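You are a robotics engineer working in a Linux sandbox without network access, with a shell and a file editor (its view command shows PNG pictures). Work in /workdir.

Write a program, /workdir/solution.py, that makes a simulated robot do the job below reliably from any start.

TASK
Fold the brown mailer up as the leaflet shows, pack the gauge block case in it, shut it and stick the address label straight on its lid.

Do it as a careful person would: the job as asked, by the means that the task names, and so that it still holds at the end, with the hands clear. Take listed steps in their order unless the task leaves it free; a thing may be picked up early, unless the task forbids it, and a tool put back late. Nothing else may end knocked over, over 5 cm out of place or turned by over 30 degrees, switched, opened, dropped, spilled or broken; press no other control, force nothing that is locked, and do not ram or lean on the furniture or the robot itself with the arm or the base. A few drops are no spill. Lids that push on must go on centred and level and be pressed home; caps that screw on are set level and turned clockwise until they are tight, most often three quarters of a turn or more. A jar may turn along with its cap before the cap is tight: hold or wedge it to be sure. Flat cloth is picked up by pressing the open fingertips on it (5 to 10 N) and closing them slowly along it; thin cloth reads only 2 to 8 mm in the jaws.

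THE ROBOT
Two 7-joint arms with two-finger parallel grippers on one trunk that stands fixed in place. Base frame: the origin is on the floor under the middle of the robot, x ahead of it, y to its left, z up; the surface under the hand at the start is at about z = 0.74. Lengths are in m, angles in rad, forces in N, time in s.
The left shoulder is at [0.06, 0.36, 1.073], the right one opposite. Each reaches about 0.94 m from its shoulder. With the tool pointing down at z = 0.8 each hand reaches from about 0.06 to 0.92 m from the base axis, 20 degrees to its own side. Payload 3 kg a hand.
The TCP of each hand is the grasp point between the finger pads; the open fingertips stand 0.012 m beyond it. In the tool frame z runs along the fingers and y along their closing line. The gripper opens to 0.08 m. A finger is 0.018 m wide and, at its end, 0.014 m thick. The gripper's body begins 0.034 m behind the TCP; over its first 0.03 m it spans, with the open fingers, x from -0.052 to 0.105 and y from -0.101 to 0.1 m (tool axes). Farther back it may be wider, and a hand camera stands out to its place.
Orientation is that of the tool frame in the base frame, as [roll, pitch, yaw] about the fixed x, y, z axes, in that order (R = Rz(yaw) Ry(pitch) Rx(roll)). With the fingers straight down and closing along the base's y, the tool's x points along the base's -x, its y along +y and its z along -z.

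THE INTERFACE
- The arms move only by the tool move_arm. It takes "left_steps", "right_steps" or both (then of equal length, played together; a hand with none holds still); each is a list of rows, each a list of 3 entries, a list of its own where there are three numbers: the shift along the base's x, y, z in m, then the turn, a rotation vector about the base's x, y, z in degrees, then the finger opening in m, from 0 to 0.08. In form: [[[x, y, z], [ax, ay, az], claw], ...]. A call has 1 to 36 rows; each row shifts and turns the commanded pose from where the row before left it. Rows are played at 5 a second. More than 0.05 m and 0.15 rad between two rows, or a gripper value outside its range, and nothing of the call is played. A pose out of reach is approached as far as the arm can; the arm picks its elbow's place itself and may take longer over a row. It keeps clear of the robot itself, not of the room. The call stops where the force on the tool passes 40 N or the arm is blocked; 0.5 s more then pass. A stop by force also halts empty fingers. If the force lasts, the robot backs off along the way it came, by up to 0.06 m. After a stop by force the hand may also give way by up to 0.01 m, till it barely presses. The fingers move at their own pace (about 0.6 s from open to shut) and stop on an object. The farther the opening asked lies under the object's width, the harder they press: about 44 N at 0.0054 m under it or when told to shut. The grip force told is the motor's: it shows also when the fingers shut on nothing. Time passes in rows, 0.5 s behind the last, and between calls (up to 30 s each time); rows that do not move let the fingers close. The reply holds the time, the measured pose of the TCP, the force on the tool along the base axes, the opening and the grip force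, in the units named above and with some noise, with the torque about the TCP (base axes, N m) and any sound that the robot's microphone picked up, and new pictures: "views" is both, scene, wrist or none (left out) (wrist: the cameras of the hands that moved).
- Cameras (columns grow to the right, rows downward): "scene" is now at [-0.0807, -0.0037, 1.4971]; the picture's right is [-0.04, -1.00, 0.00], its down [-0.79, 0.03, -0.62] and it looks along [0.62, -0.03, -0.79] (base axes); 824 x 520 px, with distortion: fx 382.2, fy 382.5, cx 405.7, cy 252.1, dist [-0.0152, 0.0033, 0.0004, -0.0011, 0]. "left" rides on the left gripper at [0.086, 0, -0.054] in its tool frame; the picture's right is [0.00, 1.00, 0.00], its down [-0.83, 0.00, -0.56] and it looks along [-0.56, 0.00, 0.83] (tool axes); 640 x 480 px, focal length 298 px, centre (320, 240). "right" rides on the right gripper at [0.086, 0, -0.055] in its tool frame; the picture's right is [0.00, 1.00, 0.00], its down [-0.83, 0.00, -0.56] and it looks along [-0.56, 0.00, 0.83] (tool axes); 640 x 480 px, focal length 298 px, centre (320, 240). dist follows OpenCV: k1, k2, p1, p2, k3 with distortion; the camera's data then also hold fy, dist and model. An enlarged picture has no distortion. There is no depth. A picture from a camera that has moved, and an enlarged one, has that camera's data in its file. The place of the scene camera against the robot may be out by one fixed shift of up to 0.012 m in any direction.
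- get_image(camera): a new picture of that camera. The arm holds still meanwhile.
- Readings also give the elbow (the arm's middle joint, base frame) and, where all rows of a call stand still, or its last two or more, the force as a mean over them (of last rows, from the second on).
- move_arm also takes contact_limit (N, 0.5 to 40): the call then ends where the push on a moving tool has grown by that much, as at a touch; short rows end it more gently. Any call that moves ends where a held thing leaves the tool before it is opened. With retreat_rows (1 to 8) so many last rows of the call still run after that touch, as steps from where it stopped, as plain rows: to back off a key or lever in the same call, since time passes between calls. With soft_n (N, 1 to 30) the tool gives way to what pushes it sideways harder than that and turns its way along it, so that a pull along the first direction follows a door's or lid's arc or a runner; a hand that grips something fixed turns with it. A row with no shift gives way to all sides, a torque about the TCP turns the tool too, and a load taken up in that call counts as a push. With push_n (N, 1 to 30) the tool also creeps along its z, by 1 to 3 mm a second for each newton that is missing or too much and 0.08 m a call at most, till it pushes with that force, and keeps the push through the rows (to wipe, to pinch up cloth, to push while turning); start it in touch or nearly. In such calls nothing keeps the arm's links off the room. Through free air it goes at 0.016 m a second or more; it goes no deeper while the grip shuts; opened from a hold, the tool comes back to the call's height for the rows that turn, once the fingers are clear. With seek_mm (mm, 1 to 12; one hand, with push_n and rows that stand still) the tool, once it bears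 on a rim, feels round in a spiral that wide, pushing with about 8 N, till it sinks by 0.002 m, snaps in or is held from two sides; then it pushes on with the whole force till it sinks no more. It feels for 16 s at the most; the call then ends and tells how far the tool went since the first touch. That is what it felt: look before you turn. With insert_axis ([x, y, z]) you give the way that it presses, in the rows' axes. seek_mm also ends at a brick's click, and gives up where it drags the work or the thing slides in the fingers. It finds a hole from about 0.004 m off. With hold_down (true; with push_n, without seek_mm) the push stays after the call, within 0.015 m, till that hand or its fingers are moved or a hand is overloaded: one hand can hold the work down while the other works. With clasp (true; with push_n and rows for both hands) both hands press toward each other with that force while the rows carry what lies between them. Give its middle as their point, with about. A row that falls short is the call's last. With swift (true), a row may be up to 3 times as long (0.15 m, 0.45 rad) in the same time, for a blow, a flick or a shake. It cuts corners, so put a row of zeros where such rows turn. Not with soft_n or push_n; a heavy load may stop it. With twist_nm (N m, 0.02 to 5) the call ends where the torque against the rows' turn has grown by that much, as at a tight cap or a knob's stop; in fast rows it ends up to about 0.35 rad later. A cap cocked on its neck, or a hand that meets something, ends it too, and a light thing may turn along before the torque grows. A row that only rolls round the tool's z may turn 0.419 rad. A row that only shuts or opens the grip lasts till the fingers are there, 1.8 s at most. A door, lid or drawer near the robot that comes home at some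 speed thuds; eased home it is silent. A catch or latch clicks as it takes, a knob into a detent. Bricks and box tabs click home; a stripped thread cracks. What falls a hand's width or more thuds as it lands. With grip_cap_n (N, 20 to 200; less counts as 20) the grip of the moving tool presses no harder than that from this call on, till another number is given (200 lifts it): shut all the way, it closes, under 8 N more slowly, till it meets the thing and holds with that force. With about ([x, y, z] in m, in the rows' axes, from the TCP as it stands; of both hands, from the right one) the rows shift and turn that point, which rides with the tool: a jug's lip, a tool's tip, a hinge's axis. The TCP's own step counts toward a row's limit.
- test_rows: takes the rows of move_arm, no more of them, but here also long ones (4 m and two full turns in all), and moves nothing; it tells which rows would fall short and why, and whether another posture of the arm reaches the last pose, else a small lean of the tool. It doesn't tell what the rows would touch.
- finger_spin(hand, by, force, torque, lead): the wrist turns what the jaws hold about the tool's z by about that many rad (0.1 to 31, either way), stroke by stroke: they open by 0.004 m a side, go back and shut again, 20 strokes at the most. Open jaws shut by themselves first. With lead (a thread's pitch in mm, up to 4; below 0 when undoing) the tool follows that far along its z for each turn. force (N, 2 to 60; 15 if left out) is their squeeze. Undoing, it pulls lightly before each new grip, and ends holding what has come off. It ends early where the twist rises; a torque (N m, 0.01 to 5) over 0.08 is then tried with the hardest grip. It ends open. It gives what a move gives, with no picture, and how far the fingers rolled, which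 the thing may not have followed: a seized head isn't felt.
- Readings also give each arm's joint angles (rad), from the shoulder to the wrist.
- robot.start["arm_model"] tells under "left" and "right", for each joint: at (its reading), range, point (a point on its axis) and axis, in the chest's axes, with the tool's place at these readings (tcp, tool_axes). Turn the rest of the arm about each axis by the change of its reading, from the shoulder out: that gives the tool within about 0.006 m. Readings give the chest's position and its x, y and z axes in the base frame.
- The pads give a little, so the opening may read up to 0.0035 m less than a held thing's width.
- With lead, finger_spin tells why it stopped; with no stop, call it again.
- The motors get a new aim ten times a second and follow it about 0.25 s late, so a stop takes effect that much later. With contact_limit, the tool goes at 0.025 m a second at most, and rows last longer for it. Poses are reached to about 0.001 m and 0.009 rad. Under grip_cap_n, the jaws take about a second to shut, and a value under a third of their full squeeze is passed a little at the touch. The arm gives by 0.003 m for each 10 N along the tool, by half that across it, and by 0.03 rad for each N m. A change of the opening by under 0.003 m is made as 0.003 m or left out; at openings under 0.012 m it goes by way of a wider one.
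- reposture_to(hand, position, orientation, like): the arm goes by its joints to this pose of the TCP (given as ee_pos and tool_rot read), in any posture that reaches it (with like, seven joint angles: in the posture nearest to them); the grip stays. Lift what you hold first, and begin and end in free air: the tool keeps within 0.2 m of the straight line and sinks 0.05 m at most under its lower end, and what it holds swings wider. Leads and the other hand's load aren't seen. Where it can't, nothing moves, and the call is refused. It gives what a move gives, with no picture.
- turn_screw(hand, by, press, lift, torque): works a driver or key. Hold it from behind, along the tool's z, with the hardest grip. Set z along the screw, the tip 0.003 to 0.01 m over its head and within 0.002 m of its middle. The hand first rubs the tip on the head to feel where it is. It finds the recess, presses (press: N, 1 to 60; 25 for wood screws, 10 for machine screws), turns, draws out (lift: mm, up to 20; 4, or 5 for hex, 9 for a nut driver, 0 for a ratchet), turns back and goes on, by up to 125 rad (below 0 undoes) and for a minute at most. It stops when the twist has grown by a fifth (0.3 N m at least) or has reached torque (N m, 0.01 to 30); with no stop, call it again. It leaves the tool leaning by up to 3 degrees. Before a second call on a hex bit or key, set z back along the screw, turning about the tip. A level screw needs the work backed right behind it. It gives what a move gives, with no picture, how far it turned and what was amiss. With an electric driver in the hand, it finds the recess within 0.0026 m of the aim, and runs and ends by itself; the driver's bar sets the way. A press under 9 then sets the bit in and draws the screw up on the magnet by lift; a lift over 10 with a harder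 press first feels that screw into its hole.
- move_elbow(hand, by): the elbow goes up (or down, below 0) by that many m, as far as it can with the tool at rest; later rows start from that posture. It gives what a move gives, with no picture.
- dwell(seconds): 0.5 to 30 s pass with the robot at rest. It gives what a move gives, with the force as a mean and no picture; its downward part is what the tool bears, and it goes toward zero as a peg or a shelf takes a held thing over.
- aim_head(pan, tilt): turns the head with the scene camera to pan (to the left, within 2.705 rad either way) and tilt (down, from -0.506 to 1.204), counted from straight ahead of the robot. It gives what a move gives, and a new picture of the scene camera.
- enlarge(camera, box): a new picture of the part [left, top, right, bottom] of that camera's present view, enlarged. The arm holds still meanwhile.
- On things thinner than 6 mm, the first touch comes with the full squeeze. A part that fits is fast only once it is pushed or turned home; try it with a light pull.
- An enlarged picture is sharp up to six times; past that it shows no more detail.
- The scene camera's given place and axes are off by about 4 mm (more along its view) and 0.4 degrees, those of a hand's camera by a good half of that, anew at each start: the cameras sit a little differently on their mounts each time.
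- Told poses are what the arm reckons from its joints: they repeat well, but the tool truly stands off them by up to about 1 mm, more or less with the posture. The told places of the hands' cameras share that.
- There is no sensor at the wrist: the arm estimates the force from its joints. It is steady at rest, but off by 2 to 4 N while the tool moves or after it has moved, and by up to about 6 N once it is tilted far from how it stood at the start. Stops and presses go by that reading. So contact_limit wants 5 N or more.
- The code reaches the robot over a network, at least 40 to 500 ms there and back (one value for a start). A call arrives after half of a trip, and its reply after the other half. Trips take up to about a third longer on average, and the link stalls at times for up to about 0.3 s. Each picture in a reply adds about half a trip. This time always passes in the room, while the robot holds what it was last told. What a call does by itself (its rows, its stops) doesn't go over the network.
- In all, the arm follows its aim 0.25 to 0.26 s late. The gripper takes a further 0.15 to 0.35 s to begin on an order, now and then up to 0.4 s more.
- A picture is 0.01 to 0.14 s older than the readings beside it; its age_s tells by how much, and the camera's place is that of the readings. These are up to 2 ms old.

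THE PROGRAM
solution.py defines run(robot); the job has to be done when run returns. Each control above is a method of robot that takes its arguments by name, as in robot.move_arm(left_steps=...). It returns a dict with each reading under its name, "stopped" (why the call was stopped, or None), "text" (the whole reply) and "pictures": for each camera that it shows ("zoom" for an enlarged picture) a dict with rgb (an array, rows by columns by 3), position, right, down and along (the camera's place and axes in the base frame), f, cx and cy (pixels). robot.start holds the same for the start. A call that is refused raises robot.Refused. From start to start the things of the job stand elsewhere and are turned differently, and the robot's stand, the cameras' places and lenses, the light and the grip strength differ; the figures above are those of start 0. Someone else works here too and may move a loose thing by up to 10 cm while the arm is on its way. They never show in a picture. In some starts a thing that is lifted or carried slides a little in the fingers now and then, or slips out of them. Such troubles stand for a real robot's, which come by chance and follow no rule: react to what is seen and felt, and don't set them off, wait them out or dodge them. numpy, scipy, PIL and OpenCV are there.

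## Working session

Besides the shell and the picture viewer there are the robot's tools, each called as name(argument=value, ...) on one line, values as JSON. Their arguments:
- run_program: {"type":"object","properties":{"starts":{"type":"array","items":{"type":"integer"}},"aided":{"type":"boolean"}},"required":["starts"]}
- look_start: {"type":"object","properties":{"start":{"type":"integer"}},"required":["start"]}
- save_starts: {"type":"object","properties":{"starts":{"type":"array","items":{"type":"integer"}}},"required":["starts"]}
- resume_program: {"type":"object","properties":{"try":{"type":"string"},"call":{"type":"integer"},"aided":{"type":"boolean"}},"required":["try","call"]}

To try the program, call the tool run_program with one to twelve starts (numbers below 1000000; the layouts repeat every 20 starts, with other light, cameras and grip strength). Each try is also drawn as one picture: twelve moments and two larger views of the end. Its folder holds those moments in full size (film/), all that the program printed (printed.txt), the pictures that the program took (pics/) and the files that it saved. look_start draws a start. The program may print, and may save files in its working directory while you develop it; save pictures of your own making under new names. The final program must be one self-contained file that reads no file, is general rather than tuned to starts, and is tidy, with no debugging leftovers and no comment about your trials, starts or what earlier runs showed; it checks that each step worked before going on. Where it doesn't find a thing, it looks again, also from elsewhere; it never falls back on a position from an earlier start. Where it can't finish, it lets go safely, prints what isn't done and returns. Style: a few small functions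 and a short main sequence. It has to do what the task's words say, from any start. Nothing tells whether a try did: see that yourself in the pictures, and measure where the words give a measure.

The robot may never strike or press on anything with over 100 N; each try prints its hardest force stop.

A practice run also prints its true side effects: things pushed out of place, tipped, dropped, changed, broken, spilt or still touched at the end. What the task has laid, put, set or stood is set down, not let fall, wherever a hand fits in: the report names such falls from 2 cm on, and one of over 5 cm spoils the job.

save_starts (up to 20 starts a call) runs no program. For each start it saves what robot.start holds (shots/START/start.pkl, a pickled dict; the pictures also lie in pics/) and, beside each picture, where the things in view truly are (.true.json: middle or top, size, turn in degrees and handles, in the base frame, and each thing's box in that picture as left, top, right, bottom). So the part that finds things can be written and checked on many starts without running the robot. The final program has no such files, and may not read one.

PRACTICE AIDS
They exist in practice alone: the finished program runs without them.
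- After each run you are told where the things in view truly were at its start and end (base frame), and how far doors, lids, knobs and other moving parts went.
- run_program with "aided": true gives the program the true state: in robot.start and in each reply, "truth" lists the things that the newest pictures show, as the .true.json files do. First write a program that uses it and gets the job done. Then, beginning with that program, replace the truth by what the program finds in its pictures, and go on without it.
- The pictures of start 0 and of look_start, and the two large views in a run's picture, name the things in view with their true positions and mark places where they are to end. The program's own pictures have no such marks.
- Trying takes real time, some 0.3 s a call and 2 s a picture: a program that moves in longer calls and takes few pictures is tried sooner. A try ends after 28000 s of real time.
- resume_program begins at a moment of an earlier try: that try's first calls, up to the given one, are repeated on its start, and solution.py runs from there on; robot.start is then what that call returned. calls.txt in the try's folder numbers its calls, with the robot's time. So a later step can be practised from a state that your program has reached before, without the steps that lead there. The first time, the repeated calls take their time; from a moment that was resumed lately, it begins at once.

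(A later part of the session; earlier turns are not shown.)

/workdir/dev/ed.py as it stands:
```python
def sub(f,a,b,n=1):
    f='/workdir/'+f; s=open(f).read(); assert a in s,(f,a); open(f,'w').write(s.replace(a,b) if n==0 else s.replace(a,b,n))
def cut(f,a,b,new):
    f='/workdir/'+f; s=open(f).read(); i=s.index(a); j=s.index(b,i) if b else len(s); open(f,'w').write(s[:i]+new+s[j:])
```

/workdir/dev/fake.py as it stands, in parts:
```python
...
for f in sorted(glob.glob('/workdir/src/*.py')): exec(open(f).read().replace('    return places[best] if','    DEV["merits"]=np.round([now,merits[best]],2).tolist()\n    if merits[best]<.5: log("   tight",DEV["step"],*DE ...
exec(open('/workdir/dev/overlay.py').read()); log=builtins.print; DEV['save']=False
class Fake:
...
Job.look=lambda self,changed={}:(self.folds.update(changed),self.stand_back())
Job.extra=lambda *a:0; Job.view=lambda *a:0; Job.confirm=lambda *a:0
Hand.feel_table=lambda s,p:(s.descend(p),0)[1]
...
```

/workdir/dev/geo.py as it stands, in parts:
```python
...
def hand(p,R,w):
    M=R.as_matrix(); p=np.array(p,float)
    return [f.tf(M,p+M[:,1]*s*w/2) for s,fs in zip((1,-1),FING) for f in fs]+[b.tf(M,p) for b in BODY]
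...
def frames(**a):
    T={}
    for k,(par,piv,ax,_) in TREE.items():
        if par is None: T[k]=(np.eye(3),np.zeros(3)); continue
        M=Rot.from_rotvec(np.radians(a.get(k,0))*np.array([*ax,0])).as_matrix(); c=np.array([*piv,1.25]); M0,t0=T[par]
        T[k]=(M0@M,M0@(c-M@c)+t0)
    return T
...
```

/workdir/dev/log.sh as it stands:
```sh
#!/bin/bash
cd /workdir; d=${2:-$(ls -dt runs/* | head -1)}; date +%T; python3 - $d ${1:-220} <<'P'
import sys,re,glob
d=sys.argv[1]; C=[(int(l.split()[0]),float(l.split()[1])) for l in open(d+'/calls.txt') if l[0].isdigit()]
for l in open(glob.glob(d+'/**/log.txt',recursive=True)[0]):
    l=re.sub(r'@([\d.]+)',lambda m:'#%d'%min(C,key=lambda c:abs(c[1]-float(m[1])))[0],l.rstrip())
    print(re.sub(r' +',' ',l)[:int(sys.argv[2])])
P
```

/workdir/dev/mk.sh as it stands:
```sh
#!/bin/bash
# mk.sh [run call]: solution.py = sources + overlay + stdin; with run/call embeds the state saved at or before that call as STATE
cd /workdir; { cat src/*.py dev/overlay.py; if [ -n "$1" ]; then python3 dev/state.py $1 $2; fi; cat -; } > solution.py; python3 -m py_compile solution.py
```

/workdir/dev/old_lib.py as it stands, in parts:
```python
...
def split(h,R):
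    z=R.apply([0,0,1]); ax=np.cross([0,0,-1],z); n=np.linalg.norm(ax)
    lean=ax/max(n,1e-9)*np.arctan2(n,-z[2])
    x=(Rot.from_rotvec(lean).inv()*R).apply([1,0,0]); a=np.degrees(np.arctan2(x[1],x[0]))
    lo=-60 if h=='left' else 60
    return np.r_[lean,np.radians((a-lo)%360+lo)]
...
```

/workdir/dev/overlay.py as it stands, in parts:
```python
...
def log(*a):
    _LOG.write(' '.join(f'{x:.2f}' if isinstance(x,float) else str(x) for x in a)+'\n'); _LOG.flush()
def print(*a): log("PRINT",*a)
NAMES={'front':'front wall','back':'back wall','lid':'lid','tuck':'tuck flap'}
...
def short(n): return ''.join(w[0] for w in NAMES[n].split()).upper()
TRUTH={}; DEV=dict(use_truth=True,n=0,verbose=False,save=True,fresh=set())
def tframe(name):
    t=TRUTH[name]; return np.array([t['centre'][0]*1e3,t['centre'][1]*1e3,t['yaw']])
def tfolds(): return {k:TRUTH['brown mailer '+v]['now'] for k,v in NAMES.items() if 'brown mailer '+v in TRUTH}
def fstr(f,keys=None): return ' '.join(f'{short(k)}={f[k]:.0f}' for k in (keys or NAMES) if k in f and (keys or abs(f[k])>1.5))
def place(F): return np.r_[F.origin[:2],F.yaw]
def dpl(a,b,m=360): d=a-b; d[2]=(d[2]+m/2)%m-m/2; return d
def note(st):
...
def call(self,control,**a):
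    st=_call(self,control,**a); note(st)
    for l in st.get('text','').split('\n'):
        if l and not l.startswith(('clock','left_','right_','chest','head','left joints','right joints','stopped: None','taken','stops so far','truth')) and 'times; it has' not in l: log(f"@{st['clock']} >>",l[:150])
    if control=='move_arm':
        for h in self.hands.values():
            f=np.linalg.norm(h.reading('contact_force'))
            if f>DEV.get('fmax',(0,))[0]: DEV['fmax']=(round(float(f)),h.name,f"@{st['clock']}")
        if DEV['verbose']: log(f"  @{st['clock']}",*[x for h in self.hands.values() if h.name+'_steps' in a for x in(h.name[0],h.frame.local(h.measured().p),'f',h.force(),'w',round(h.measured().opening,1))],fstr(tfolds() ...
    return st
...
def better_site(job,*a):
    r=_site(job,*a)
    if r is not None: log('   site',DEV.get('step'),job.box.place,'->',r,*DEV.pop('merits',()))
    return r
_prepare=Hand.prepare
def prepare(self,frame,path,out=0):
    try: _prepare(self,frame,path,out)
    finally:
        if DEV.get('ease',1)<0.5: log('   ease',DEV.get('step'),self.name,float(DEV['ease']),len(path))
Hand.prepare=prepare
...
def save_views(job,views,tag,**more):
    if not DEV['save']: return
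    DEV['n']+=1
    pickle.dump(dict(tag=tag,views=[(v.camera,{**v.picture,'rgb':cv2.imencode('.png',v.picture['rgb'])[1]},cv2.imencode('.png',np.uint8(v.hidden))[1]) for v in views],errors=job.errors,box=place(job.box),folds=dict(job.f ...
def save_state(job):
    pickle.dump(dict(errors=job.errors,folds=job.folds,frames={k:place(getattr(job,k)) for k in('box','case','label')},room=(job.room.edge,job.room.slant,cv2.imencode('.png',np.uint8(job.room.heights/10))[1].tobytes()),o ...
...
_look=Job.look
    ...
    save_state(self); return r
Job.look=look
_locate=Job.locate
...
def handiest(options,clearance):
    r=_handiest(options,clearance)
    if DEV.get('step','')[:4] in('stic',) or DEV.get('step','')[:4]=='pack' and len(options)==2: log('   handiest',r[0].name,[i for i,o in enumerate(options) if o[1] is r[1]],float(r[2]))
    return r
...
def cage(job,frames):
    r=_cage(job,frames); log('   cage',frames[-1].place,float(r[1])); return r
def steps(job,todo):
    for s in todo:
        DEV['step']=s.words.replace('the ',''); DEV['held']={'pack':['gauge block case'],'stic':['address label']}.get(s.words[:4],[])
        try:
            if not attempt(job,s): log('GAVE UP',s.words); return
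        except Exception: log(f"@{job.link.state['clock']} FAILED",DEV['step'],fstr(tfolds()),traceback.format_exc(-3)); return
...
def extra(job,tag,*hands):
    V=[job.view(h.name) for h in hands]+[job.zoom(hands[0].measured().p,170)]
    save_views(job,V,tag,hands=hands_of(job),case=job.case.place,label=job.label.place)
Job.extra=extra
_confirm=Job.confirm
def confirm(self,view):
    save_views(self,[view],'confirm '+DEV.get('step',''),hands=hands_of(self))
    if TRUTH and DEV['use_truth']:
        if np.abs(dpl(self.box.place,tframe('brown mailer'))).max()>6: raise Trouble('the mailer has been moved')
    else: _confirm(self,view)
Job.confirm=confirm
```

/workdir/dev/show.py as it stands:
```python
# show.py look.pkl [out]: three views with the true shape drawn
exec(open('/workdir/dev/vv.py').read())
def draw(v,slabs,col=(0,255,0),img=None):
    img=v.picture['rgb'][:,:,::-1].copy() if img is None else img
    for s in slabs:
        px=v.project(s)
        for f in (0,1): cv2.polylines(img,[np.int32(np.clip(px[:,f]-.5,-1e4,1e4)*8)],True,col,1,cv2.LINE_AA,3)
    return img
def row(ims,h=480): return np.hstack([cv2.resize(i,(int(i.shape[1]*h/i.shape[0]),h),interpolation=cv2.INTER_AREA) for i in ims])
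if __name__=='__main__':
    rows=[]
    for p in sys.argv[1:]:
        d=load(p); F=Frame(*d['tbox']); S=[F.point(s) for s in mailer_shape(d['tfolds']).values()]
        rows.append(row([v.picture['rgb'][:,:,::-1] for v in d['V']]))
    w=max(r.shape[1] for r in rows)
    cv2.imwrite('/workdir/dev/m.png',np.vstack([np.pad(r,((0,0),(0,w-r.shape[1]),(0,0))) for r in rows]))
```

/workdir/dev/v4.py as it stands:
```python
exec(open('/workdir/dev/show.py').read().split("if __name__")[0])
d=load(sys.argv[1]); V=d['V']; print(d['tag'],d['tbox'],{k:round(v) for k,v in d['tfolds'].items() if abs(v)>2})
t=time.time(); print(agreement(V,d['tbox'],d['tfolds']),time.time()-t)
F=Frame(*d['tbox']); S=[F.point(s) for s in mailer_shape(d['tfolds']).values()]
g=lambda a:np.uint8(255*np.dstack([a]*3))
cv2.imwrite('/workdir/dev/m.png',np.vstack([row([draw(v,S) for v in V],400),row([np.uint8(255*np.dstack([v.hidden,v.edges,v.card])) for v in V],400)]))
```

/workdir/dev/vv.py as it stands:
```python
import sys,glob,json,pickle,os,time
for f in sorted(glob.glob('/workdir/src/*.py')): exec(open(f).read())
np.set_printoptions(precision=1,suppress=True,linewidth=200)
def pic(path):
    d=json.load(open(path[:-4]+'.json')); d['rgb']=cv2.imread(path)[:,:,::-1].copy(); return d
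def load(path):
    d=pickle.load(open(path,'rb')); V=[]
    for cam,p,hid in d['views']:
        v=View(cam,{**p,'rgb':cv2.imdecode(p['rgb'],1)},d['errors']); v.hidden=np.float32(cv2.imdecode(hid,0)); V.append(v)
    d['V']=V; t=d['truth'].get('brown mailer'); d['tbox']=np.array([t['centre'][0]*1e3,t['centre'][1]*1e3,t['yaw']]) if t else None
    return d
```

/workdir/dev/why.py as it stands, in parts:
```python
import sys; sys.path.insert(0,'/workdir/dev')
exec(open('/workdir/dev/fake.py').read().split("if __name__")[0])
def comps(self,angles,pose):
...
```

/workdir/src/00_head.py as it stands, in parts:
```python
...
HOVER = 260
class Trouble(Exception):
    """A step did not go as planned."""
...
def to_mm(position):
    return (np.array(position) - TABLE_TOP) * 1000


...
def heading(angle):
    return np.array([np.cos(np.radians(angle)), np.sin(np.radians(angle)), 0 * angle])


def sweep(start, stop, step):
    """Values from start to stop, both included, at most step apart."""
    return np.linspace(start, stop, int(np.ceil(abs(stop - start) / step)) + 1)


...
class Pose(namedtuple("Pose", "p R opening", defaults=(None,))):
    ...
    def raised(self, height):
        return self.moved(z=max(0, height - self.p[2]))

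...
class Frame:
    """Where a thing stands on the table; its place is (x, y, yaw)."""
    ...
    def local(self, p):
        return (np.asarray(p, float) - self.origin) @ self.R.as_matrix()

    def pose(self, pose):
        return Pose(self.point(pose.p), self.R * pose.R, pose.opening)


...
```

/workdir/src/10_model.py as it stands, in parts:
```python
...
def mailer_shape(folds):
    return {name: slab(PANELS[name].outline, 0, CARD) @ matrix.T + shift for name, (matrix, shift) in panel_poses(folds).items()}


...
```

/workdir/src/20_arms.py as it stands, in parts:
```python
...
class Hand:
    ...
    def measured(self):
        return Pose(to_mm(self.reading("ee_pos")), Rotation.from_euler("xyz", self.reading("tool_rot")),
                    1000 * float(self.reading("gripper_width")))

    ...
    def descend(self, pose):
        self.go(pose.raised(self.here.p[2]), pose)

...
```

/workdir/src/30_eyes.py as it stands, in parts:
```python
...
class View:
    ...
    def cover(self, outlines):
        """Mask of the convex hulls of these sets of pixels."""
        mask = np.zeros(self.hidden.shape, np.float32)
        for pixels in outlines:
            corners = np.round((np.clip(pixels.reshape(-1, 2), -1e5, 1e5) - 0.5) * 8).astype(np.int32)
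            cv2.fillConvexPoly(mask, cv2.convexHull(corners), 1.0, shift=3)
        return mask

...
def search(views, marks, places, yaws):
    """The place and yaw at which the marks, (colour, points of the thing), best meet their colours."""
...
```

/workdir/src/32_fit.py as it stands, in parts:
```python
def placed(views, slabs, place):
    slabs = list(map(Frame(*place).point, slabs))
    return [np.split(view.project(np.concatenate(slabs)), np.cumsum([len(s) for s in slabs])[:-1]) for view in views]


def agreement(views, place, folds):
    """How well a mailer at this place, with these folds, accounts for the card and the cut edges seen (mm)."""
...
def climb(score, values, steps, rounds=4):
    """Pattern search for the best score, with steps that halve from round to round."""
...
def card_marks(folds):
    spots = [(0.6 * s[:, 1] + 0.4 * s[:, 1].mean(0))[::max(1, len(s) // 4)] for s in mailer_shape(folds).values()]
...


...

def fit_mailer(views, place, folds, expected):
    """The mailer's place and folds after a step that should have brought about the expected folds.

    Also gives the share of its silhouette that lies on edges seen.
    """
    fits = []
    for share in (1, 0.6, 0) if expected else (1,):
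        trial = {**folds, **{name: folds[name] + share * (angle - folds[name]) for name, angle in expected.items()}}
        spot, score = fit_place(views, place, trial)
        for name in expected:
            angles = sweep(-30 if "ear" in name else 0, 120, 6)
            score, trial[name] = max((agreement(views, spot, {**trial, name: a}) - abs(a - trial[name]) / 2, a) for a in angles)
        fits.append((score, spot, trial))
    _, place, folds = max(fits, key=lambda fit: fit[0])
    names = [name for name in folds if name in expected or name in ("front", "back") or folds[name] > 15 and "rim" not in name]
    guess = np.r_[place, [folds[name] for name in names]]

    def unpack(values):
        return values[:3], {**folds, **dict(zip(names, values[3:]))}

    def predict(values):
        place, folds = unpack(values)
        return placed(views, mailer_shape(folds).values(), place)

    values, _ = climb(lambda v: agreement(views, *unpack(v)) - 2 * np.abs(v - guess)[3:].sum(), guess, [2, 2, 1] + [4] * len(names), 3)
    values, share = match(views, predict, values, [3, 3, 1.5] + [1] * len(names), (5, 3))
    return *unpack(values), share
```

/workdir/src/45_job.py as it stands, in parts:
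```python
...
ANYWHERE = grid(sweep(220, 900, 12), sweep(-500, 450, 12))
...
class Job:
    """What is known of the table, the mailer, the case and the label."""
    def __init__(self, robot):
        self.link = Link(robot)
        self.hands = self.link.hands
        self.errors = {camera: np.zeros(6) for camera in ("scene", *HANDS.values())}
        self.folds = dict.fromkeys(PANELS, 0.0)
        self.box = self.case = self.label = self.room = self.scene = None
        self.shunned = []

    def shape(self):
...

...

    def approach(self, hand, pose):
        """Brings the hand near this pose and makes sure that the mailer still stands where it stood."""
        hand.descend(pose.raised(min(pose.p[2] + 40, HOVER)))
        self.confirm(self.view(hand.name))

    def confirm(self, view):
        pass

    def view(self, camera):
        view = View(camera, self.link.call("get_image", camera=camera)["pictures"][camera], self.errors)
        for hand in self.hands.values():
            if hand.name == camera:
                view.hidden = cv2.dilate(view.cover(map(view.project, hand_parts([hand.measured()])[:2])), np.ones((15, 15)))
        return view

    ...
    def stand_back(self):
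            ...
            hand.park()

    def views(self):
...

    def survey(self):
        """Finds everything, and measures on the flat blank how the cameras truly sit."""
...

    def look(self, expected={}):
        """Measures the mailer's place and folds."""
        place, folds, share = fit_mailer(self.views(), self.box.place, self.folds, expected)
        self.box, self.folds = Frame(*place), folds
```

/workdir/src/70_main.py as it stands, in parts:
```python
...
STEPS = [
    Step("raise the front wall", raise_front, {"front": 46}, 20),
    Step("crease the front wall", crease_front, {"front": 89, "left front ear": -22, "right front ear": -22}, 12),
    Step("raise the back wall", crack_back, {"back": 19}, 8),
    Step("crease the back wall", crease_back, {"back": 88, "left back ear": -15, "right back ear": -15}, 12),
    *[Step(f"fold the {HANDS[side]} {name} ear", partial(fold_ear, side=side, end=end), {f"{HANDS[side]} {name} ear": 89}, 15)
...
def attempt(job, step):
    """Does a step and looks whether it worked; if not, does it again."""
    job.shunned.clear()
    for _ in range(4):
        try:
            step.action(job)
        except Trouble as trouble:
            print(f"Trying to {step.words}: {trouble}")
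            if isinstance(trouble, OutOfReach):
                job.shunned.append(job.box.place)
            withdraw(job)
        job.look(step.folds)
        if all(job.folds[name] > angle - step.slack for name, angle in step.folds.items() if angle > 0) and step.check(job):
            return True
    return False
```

```bash
cd /workdir && grep -h "calibrated\|located" runs/078*/log.txt runs/077*/log.txt | cut -c1-190; dev/log.sh 150 runs/078_start13 | grep "raise back"; python3 dev/v4.py runs/078_start13/look09.pkl
```

```text
calibrated [-3.44, -1.16, -2.92, -0.04, 0.26, -0.1] [-0.79, -0.63, -3.01, 0.05, -0.05, 0.1] [-1.0, -1.4, -0.42, -0.18, 0.08, -0.17] box err [-1.  -1.8 -0. ]
located gauge block case [ 559.5 -267.8   74.6] err [ 1.5 -2.8  0.6]
located address label [558.1 198.3 -58.8] err [-0.9  0.3  0.2]
calibrated [1.32, -5.43, 1.36, 0.08, 0.09, 0.45] [0.21, -1.95, 0.64, -0.09, -0.07, -0.1] [0.81, 1.68, -3.5, -0.11, -0.0, -0.07] box err [ 0.  -0.3 -0.5]
located gauge block case [ 521.8 -217.1 -141.3] err [ 0.8 -1.1 -0.3]
located address label [582.5 274.6 -61.6] err [1.5 1.6 0.4]
calibrated [-7.8, 5.31, -6.87, -0.04, 0.05, -0.24] [-1.56, -0.28, -5.6, 0.07, -0.01, 0.01] [-0.75, -0.35, -1.56, -0.23, -0.03, 0.03] box err [ 0.1  0.5 -0.5]
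located gauge block case [ 596.2 -194.2  -78.6] err [ 2.2 -1.2  0.4]
located address label [494.7 318.1 -89.9] err [0.7 2.1 0.1]
calibrated [-4.31, -8.47, 4.77, -0.32, -0.11, 0.29] [0.6, 0.75, -2.08, -0.08, 0.11, -0.17] [-2.39, -2.45, -2.84, -0.08, 0.08, 0.16] box err [ 1. -0. -0.]
located gauge block case [ 592.9 -267.5 -171.8] err [ 2.9 -1.5  0.2]
located address label [541.2 258.2 -79. ] err [0.2 1.2 0. ]
calibrated [-1.25, 11.58, -8.15, -0.14, -0.05, 0.11] [-2.45, -0.87, -6.66, 0.07, 0.1, -0.17] [0.75, 1.91, -6.82, 0.13, -0.03, 0.05] box err [-1.5  1.3  0.3]
located gauge block case [ 611.3 -373.  -125.1] err [ 1.3 -1.  -0.1]
located address label [ 649.   137.8 -102.6] err [-0.   3.8  0.4]
calibrated [-4.5, 6.13, -7.68, 0.19, -0.21, -0.12] [-0.84, 1.06, 0.57, -0.08, 0.04, -0.0] [-0.39, 1.66, -0.29, -0.1, -0.16, 0.02] box err [ 0.8  0.6 -0.5]
located gauge block case [ 667.7 -315.8  -58. ] err [ 2.7 -1.8  0. ]
located address label [629.4 199.8 -91.7] err [1.4 2.8 0.3]
calibrated [1.36, -5.94, 1.03, 0.11, 0.08, 0.46] [0.42, -1.66, 0.6, -0.11, -0.05, -0.09] [1.04, 1.34, -3.45, -0.07, 0.0, -0.06] box err [ 0.  -0.3 -0.5]
calibrated [6.37, 8.56, -5.87, 0.09, -0.3, 0.13] [0.71, 2.15, -4.54, 0.18, 0.01, -0.09] [-0.66, -1.02, 2.72, 0.13, -0.06, 0.0] box err [0.6 0.7 0.2]
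located gauge block case [ 523.  -304.5  -12.4] err [ 3.  -1.5 -0.4]
located address label [527.7 206.9 -94.8] err [1.7 1.9 0.2]
 site raise back wall [393. 46. -92.] -> [ 431. 43.3 -103.7]
#100 look raise back wall true [ 430. 43. -103.] FW=89 LFE=-25 RFE=-25 | err [ 1. 0.3 -0.7] F 3 right #88
#132 look raise back wall true [ 432. 44. -103.] FW=89 BW=10 L=-2 LFE=-25 RFE=-25 | err [-2. -1. 0.] BW-10 L+3 F 24 right #120
#164 look raise back wall true [ 432. 44. -103.] FW=85 BW=20 LFE=-25 RFE=-25 | err [0. 0. 0.] FW+4 BW-10 F 26 right #151
raise back wall [ 432.   44. -103.] {'front': 89, 'back': 10, 'left front ear': -25, 'right front ear': -25}
22636.004208024053 0.007866144180297852
```

View /workdir/dev/m.png

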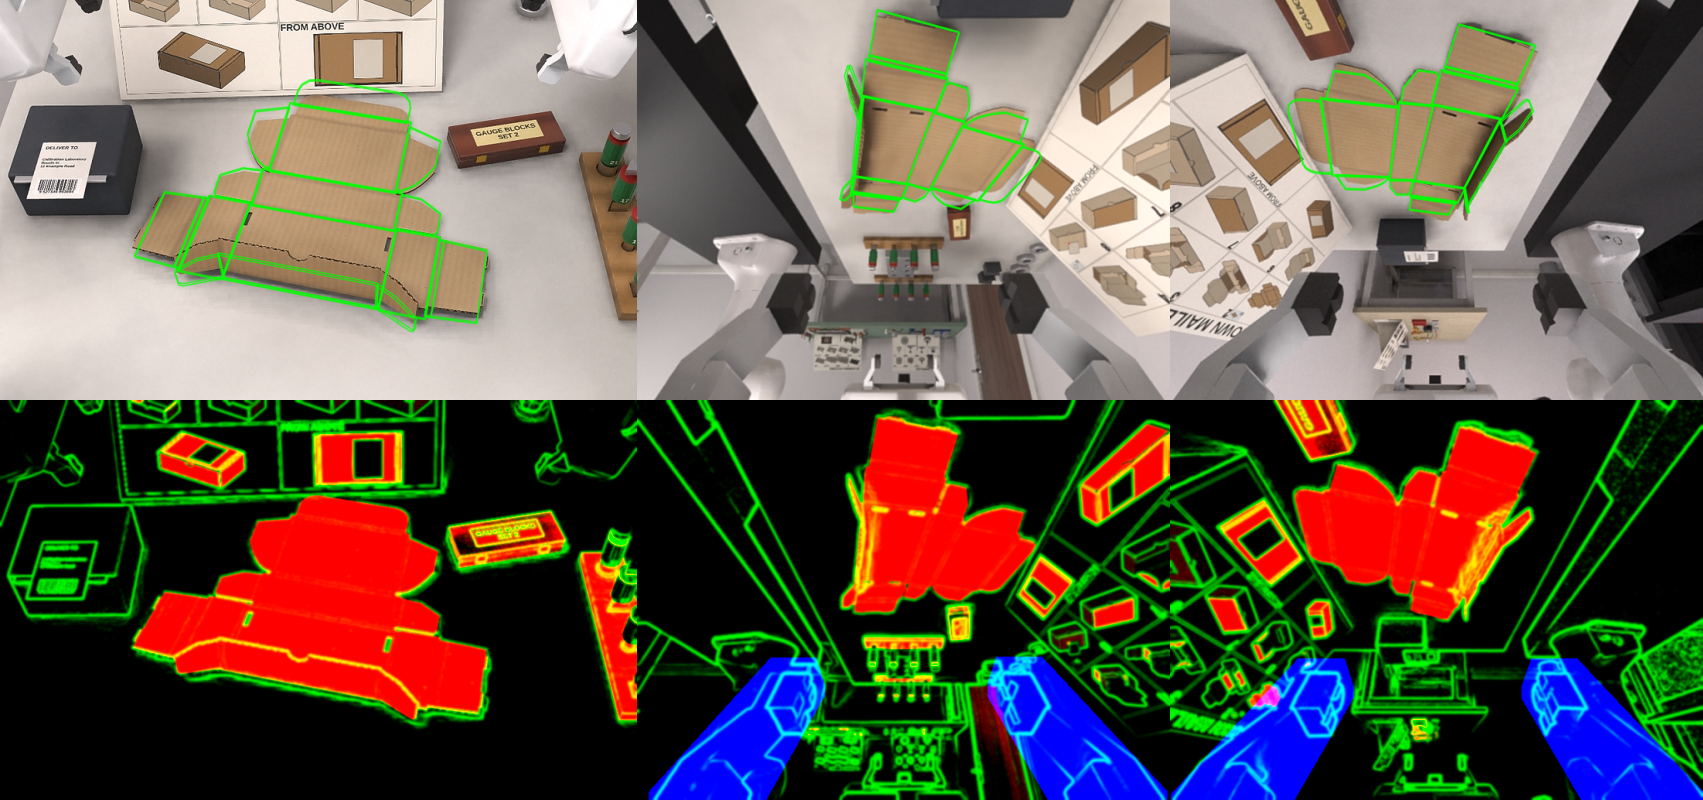

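```bash
cd /workdir && cat > dev/tmp.py <<'E'
exec(open('dev/ed.py').read())
sub('src/32_fit.py','''    names += ["floor"] * (5 < folds["back"] < 40 and "floor" not in names)
''','''    if 5 < folds["back"] < 40 and "floor" not in names:
        names.append("floor")
''')
sub('src/32_fit.py','def fit_mailer','''def stands_at(view, place, folds):
    """Whether the view shows the mailer at this place."""
    inside = view.cover(placed([view], mailer_shape(folds).values(), place)[0]) * (1 - view.hidden)
    seen, _ = climb(lambda p: agreement([view], p, folds), place, [4, 4, 2], 2)
    return np.vdot(inside, view.card) > 0.7 * inside.sum() and np.all(np.abs(seen - place) < [7, 7, 3.5])


def fit_mailer''')
sub('src/45_job.py','''        pass
''','''        if not stands_at(view, self.box.place, self.folds):
            raise Trouble("the mailer has been moved")
''')
cut('dev/v6.py','    d=load(p); S=',None,'''    d=load(p); v=d['V'][0]; S=mailer_shape(d['folds']).values(); g=d['tbox']+rng.normal(size=3)*[1,1,.4]
    ins=v.cover(placed([v],S,g)[0])*(1-v.hidden); cov=np.vdot(ins,v.card)/ins.sum(); e=climb(lambda p:agreement([v],p,d['folds']),g,[4,4,2],2)[0]-g
    m=d['tbox']+np.r_[rng.uniform(10,100)*heading(rng.uniform(0,360))[:2],rng.normal()*5]; R.append((*np.abs(e),cov))
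    a,b=stands_at(v,g,d['folds']),stands_at(v,m,d['folds'])
    if not a or b or cov<.85: print(p.split('/')[-2][4:],p[-6:-4],d['tag'],e,round(cov,2),a,'| moved',m-d['tbox'],b)
R=np.array(R); print(len(R),R.max(0),np.percentile(R[:,3],[0,10,50]).round(2).tolist())
''')
E
python3 dev/tmp.py; python3 dev/v6.py 'runs/078_*' & python3 dev/v5.py 'runs/078_*' 'back wall'; wait
```

```text
23 mean [ 0.2  0.1 -0.1] sd [0.7 0.9 0.2] max [1.3 2.2 0.5] share [0.81, 0.82, 0.86] t 5.9
start0 13 crease back wall [-0.2 -2.2 -0.2]  0.85
start13 09 raise back wall [-0.2 -0.1  0.1] For0+9 0.86
start0 04 confirm raise front wall [-2. 18.  0.] 0.98 False | moved [ 37.9 -86.2   0.2] False
start0 06 confirm crease front wall [0. 8. 0.] 0.96 False | moved [ 16.8 -19.6  -1.6] False
start0 08 confirm raise back wall [  0. -12.   0.] 0.98 False | moved [-10.1 -18.6   1.8] False
start11 08 confirm raise front wall [-8. 24. -4.] 0.98 False | moved [  9.9 -29.3   4.9] False
start11 10 confirm crease front wall [ 0.  8. -2.] 0.98 False | moved [90.8 23.6  3.1] False
start11 12 confirm raise back wall [ 4. -4.  0.] 0.96 True | moved [  0.6 -11.4   1. ] True
start11 14 confirm raise back wall [ 0. -8.  0.] 0.98 False | moved [-8.9 13.3  5.8] False
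start11 38 confirm roll left wall [  0. -10.   0.] 0.98 False | moved [48.4 30.3 -6.5] False
start11 40 confirm roll left wall [0. 8. 0.] 0.99 False | moved [-82.8 -52.5  -2.9] False
start11 44 confirm roll left wall [ 0. 10.  0.] 0.98 False | moved [ -2.4 -15.5   6.9] False
start11 46 confirm roll left wall [10. 56. -5.] 0.98 False | moved [  9.2 -91.7   2.8] False
start13 02 confirm raise front wall [-8. 22. -4.] 0.98 False | moved [-58.7 -65.8 -10.1] False
start13 10 confirm raise back wall [  6. -34.   2.] 0.93 False | moved [  8.1 -13.7   1. ] False
start18 12 confirm raise front wall [ 0. 18. -3.] 0.98 False | moved [55.5  8.4 -1.9] False
start18 42 confirm roll left wall [14. 64. -5.] 0.97 False | moved [-22.4 -11.8   3.8] False
start18 44 confirm roll left wall [ 8. 44. -3.] 0.98 False | moved [-56.8  34.1   6.9] False
start4 02 confirm raise front wall [-12.  24.  -4.] 0.97 False | moved [27.2 -4.9  2.7] False
start4 04 confirm raise front wall [-8. 18. -2.] 0.98 False | moved [-2.7 52.8 -2.7] False
start4 10 confirm raise back wall [ 0. -8.  0.] 0.98 False | moved [23.2 60.3  5.9] False
start4 18 confirm fold right front ear [  8. -50.   2.] 0.98 False | moved [-35.8 -10.6   8.8] False
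start9 02 confirm raise front wall [-4. 26. -5.] 0.98 False | moved [-38.4  -1.9   7.2] False
start9 04 confirm crease front wall [-2. 12. -1.] 0.98 False | moved [-68.9 -31.5  -1. ] False
start9 06 confirm raise back wall [  4. -22.   2.] 0.97 False | moved [-18.  -25.    1.4] False
100 [14. 64.  5.  1.] [0.92, 0.94, 0.97]
```

```bash
cd /workdir && cat > dev/tmp.py <<'E'
exec(open('dev/ed.py').read())
cut('src/32_fit.py','def stands_at','def fit_mailer','''def outline_match(view, slabs):
    """By how much there is more card just inside the outline of these slabs than just outside (1 at best)."""
    cover = view.cover(map(view.project, slabs))
    inner, outer = (cv2.morphologyEx(cover, how, np.ones((41, 41))) for how in (cv2.MORPH_ERODE, cv2.MORPH_DILATE))
    return np.subtract(*[np.average(view.card, weights=band * (1 - view.hidden) + 1e-9) for band in (cover - inner, outer - cover)])


''')
sub('src/45_job.py','if not stands_at(view, self.box.place, self.folds):','if outline_match(view, map(self.box.point, self.shape().values())) < 0.6:')
cut('dev/v6.py','    ins=v.cover',None,'''    f=lambda g:outline_match(v,map(Frame(*g).point,S)); a=f(g)
    m=[d['tbox']+np.r_[r*heading(rng.uniform(0,360))[:2],rng.normal()*r/8] for r in (6,12,25,50,100)]; b=list(map(f,m)); R.append((a,*b))
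    if a<.62: print(p.split('/')[-2][4:],p[-6:-4],d['tag'],round(a,2))
print(np.percentile(R,[0,5,50,95,100],axis=0).round(2).tolist())
''')
E
python3 dev/tmp.py; python3 dev/v6.py 'runs/078_*'
```

```text
start13 10 confirm raise back wall 0.51
[[0.51, 0.46, 0.2, 0.02, -0.1, -0.14], [0.71, 0.56, 0.33, 0.1, -0.05, -0.07], [0.85, 0.68, 0.5, 0.28, 0.16, 0.08], [0.93, 0.83, 0.7, 0.55, 0.39, 0.27], [0.95, 0.89, 0.82, 0.72, 0.62, 0.41]]
```

```bash
cd /workdir && cat > dev/tmp.py <<'E'
exec(open('dev/ed.py').read())
cut('src/45_job.py','    def approach','    def view(','''    def approach(self, hand, pose):
        """Brings the hand near this pose and makes sure that the mailer still stands where it stood."""
        hand.descend(pose.raised(min(pose.p[2] + 40, HOVER)))
        self.confirm(self.view(hand.name))

    def confirm(self, view):
        looked_again = np.abs(self.box.place - self.doubted).max() < 3
        if not looked_again and outline_match(view, map(self.box.point, self.shape().values())) < 0.6:
            self.doubted = self.box.place
            raise Trouble("the mailer seems to have been moved")

''')
sub('src/45_job.py','self.shunned = []','self.shunned, self.doubted = [], np.inf')
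cut('src/45_job.py','    def look(',None,'''    def look(self, expected={}):
        """Measures the mailer's place and folds; seeks it all over the table if it is not where it was."""
        for _ in range(4):
            place, folds, share = fit_mailer(self.views(), self.box.place, self.folds, expected)
            if share > 0.55 and np.linalg.norm(place - self.box.place) < 50:
                self.box, self.folds = Frame(*place), folds
                return
            if share < 0.55:
                self.stand_back()
                swing = 180 if self.folds["front"] < 15 else 60
                place, _ = search([self.view("scene")], card_marks(self.folds), ANYWHERE, self.box.yaw + sweep(-swing, swing, 7.5))
            self.box = Frame(*place)
        raise Trouble("the mailer is not to be seen in the shape it should have")


''')
sub('src/70_main.py','for _ in range(4):','for _ in range(5):')
cut('dev/overlay.py','def look(self','Job.look=look','''_fit=fit_mailer
def fit_mailer(views,place,folds,expected):
    r=_fit(views,place,folds,expected); DEV['share']=float(r[2])
    if r[2]<.55:
        log('   low share',*r[::2],fstr(r[1]))
        if TRUTH and DEV['use_truth'] and TRUTH['brown mailer']['centre'][2]<.76: return tframe('brown mailer'),{**r[1],**tfolds()},1
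    return r
def look(self,changed={}):
    before=dict(self.folds); b0=place(self.box); DEV['views']=None
    try: r=_look(self,changed)
    finally:
        if DEV['views']: save_views(self,DEV['views'],DEV.get('step',''),changed=dict(changed),before=before,box0=b0)
    keys=[k for k in changed if k in NAMES]
    if TRUTH:
        tf=tfolds(); e=dpl(place(self.box),tframe('brown mailer')); bad=[k for k in tf if abs(self.folds[k]-tf[k])>7 and 'rim' not in k]
        msg=f"@{self.link.state['clock']} {DEV.get('step','')}: {fstr(tf,keys) if keys else 'moved'}",'err',e,*[f'{short(k)}{tf[k]:.0f}{self.folds[k]-tf[k]:+.0f}' for k in bad],*([DEV['share']] if DEV['share']<.7 else []),'F',DEV.pop('fmax',(0,))[0]
        if keys or bad or np.abs(e).max()>2.5 or 'label' in msg[0] or 'case' in msg[0]: log(*msg)
        if DEV['use_truth'] and (bad or np.abs(e).max()>4): log('   OVERRIDE'); self.box=Frame(*tframe('brown mailer')); self.folds.update(tf)
    else: log(f"@{self.link.state['clock']} {DEV.get('step','')}:",place(self.box),fstr(self.folds,keys) if keys else 'moved',DEV['share'],'F',DEV.pop('fmax',(0,))[0])
    save_state(self); return r
''')
cut('dev/overlay.py',"    if TRUTH and DEV['use_truth']:\n        if np.abs(dpl(self.box.place","Job.confirm=","    _confirm(self,view)\n")
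sub('dev/overlay.py',"case=job.case.place,label=job.label.place)","""case=job.case.place,label=job.label.place)
    t=TRUTH.get('gauge block case' if 'case' in tag else 'address label'); m=hands[0].measured()
    if t: log('   ',tag,m.R.inv().apply(to_mm(t['centre'])-m.p),t.get('yaw'),t.get('tilt'),'w',m.opening)""")
sub('dev/overlay.py',"if r is not None: log('   site'","if r is not None and DEV.get('sites'): log('   site'")
sub('dev/overlay.py',"log('   cage',frames[-1].place,float(r[1])); return r","return r")
sub('dev/overlay.py',"if DEV.get('ease',1)<0.5","if DEV.get('ease',1)<0.3")
sub('dev/overlay.py',"if DEV.get('step','')[:4] in('stic',) or DEV.get('step','')[:4]=='pack' and len(options)==2:","if DEV.get('step','')[:4] in('stic',) and r[2]<.4:")
sub('dev/overlay.py',"""log(f"@{st['clock']} >>",l[:150])""","""log(f"@{st['clock']} >>",l.replace('approached as far as the arm can','').replace('; the commanded pose is now the measured one','').replace('the force on the tool passed its limit','force').split('(the readings')[0][:130])""")
sub('dev/overlay.py','def print(*a): log("PRINT",*a)','def print(*a): log("PRINT",*[str(x)[:110] for x in a])')
sub('dev/fake.py',"DEV['save']=False","DEV['save']=False; DEV['sites']=1")
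E
python3 dev/tmp.py; dev/mk.sh <<'E'
def run(robot):
    job=Job(robot); note(robot.start)
    if abs(tframe('brown mailer')-[529,-85,-100]).max()<3:
        global seat_tabs
        real=seat_tabs
        def seat_tabs(hand):
            global seat_tabs
            seat_tabs=real; raise Trouble('injected')
    job.survey(); save_state(job); steps(job,STEPS)
    for k in ('address label','gauge block case'):
        t=TRUTH[k]; log('END',k,Frame(*tframe('brown mailer')).local(to_mm(t['centre'])),t['yaw']-tframe('brown mailer')[2],t.get('tilt'))
    log('END',fstr(tfolds()))
E
```

```text
(no output)
```

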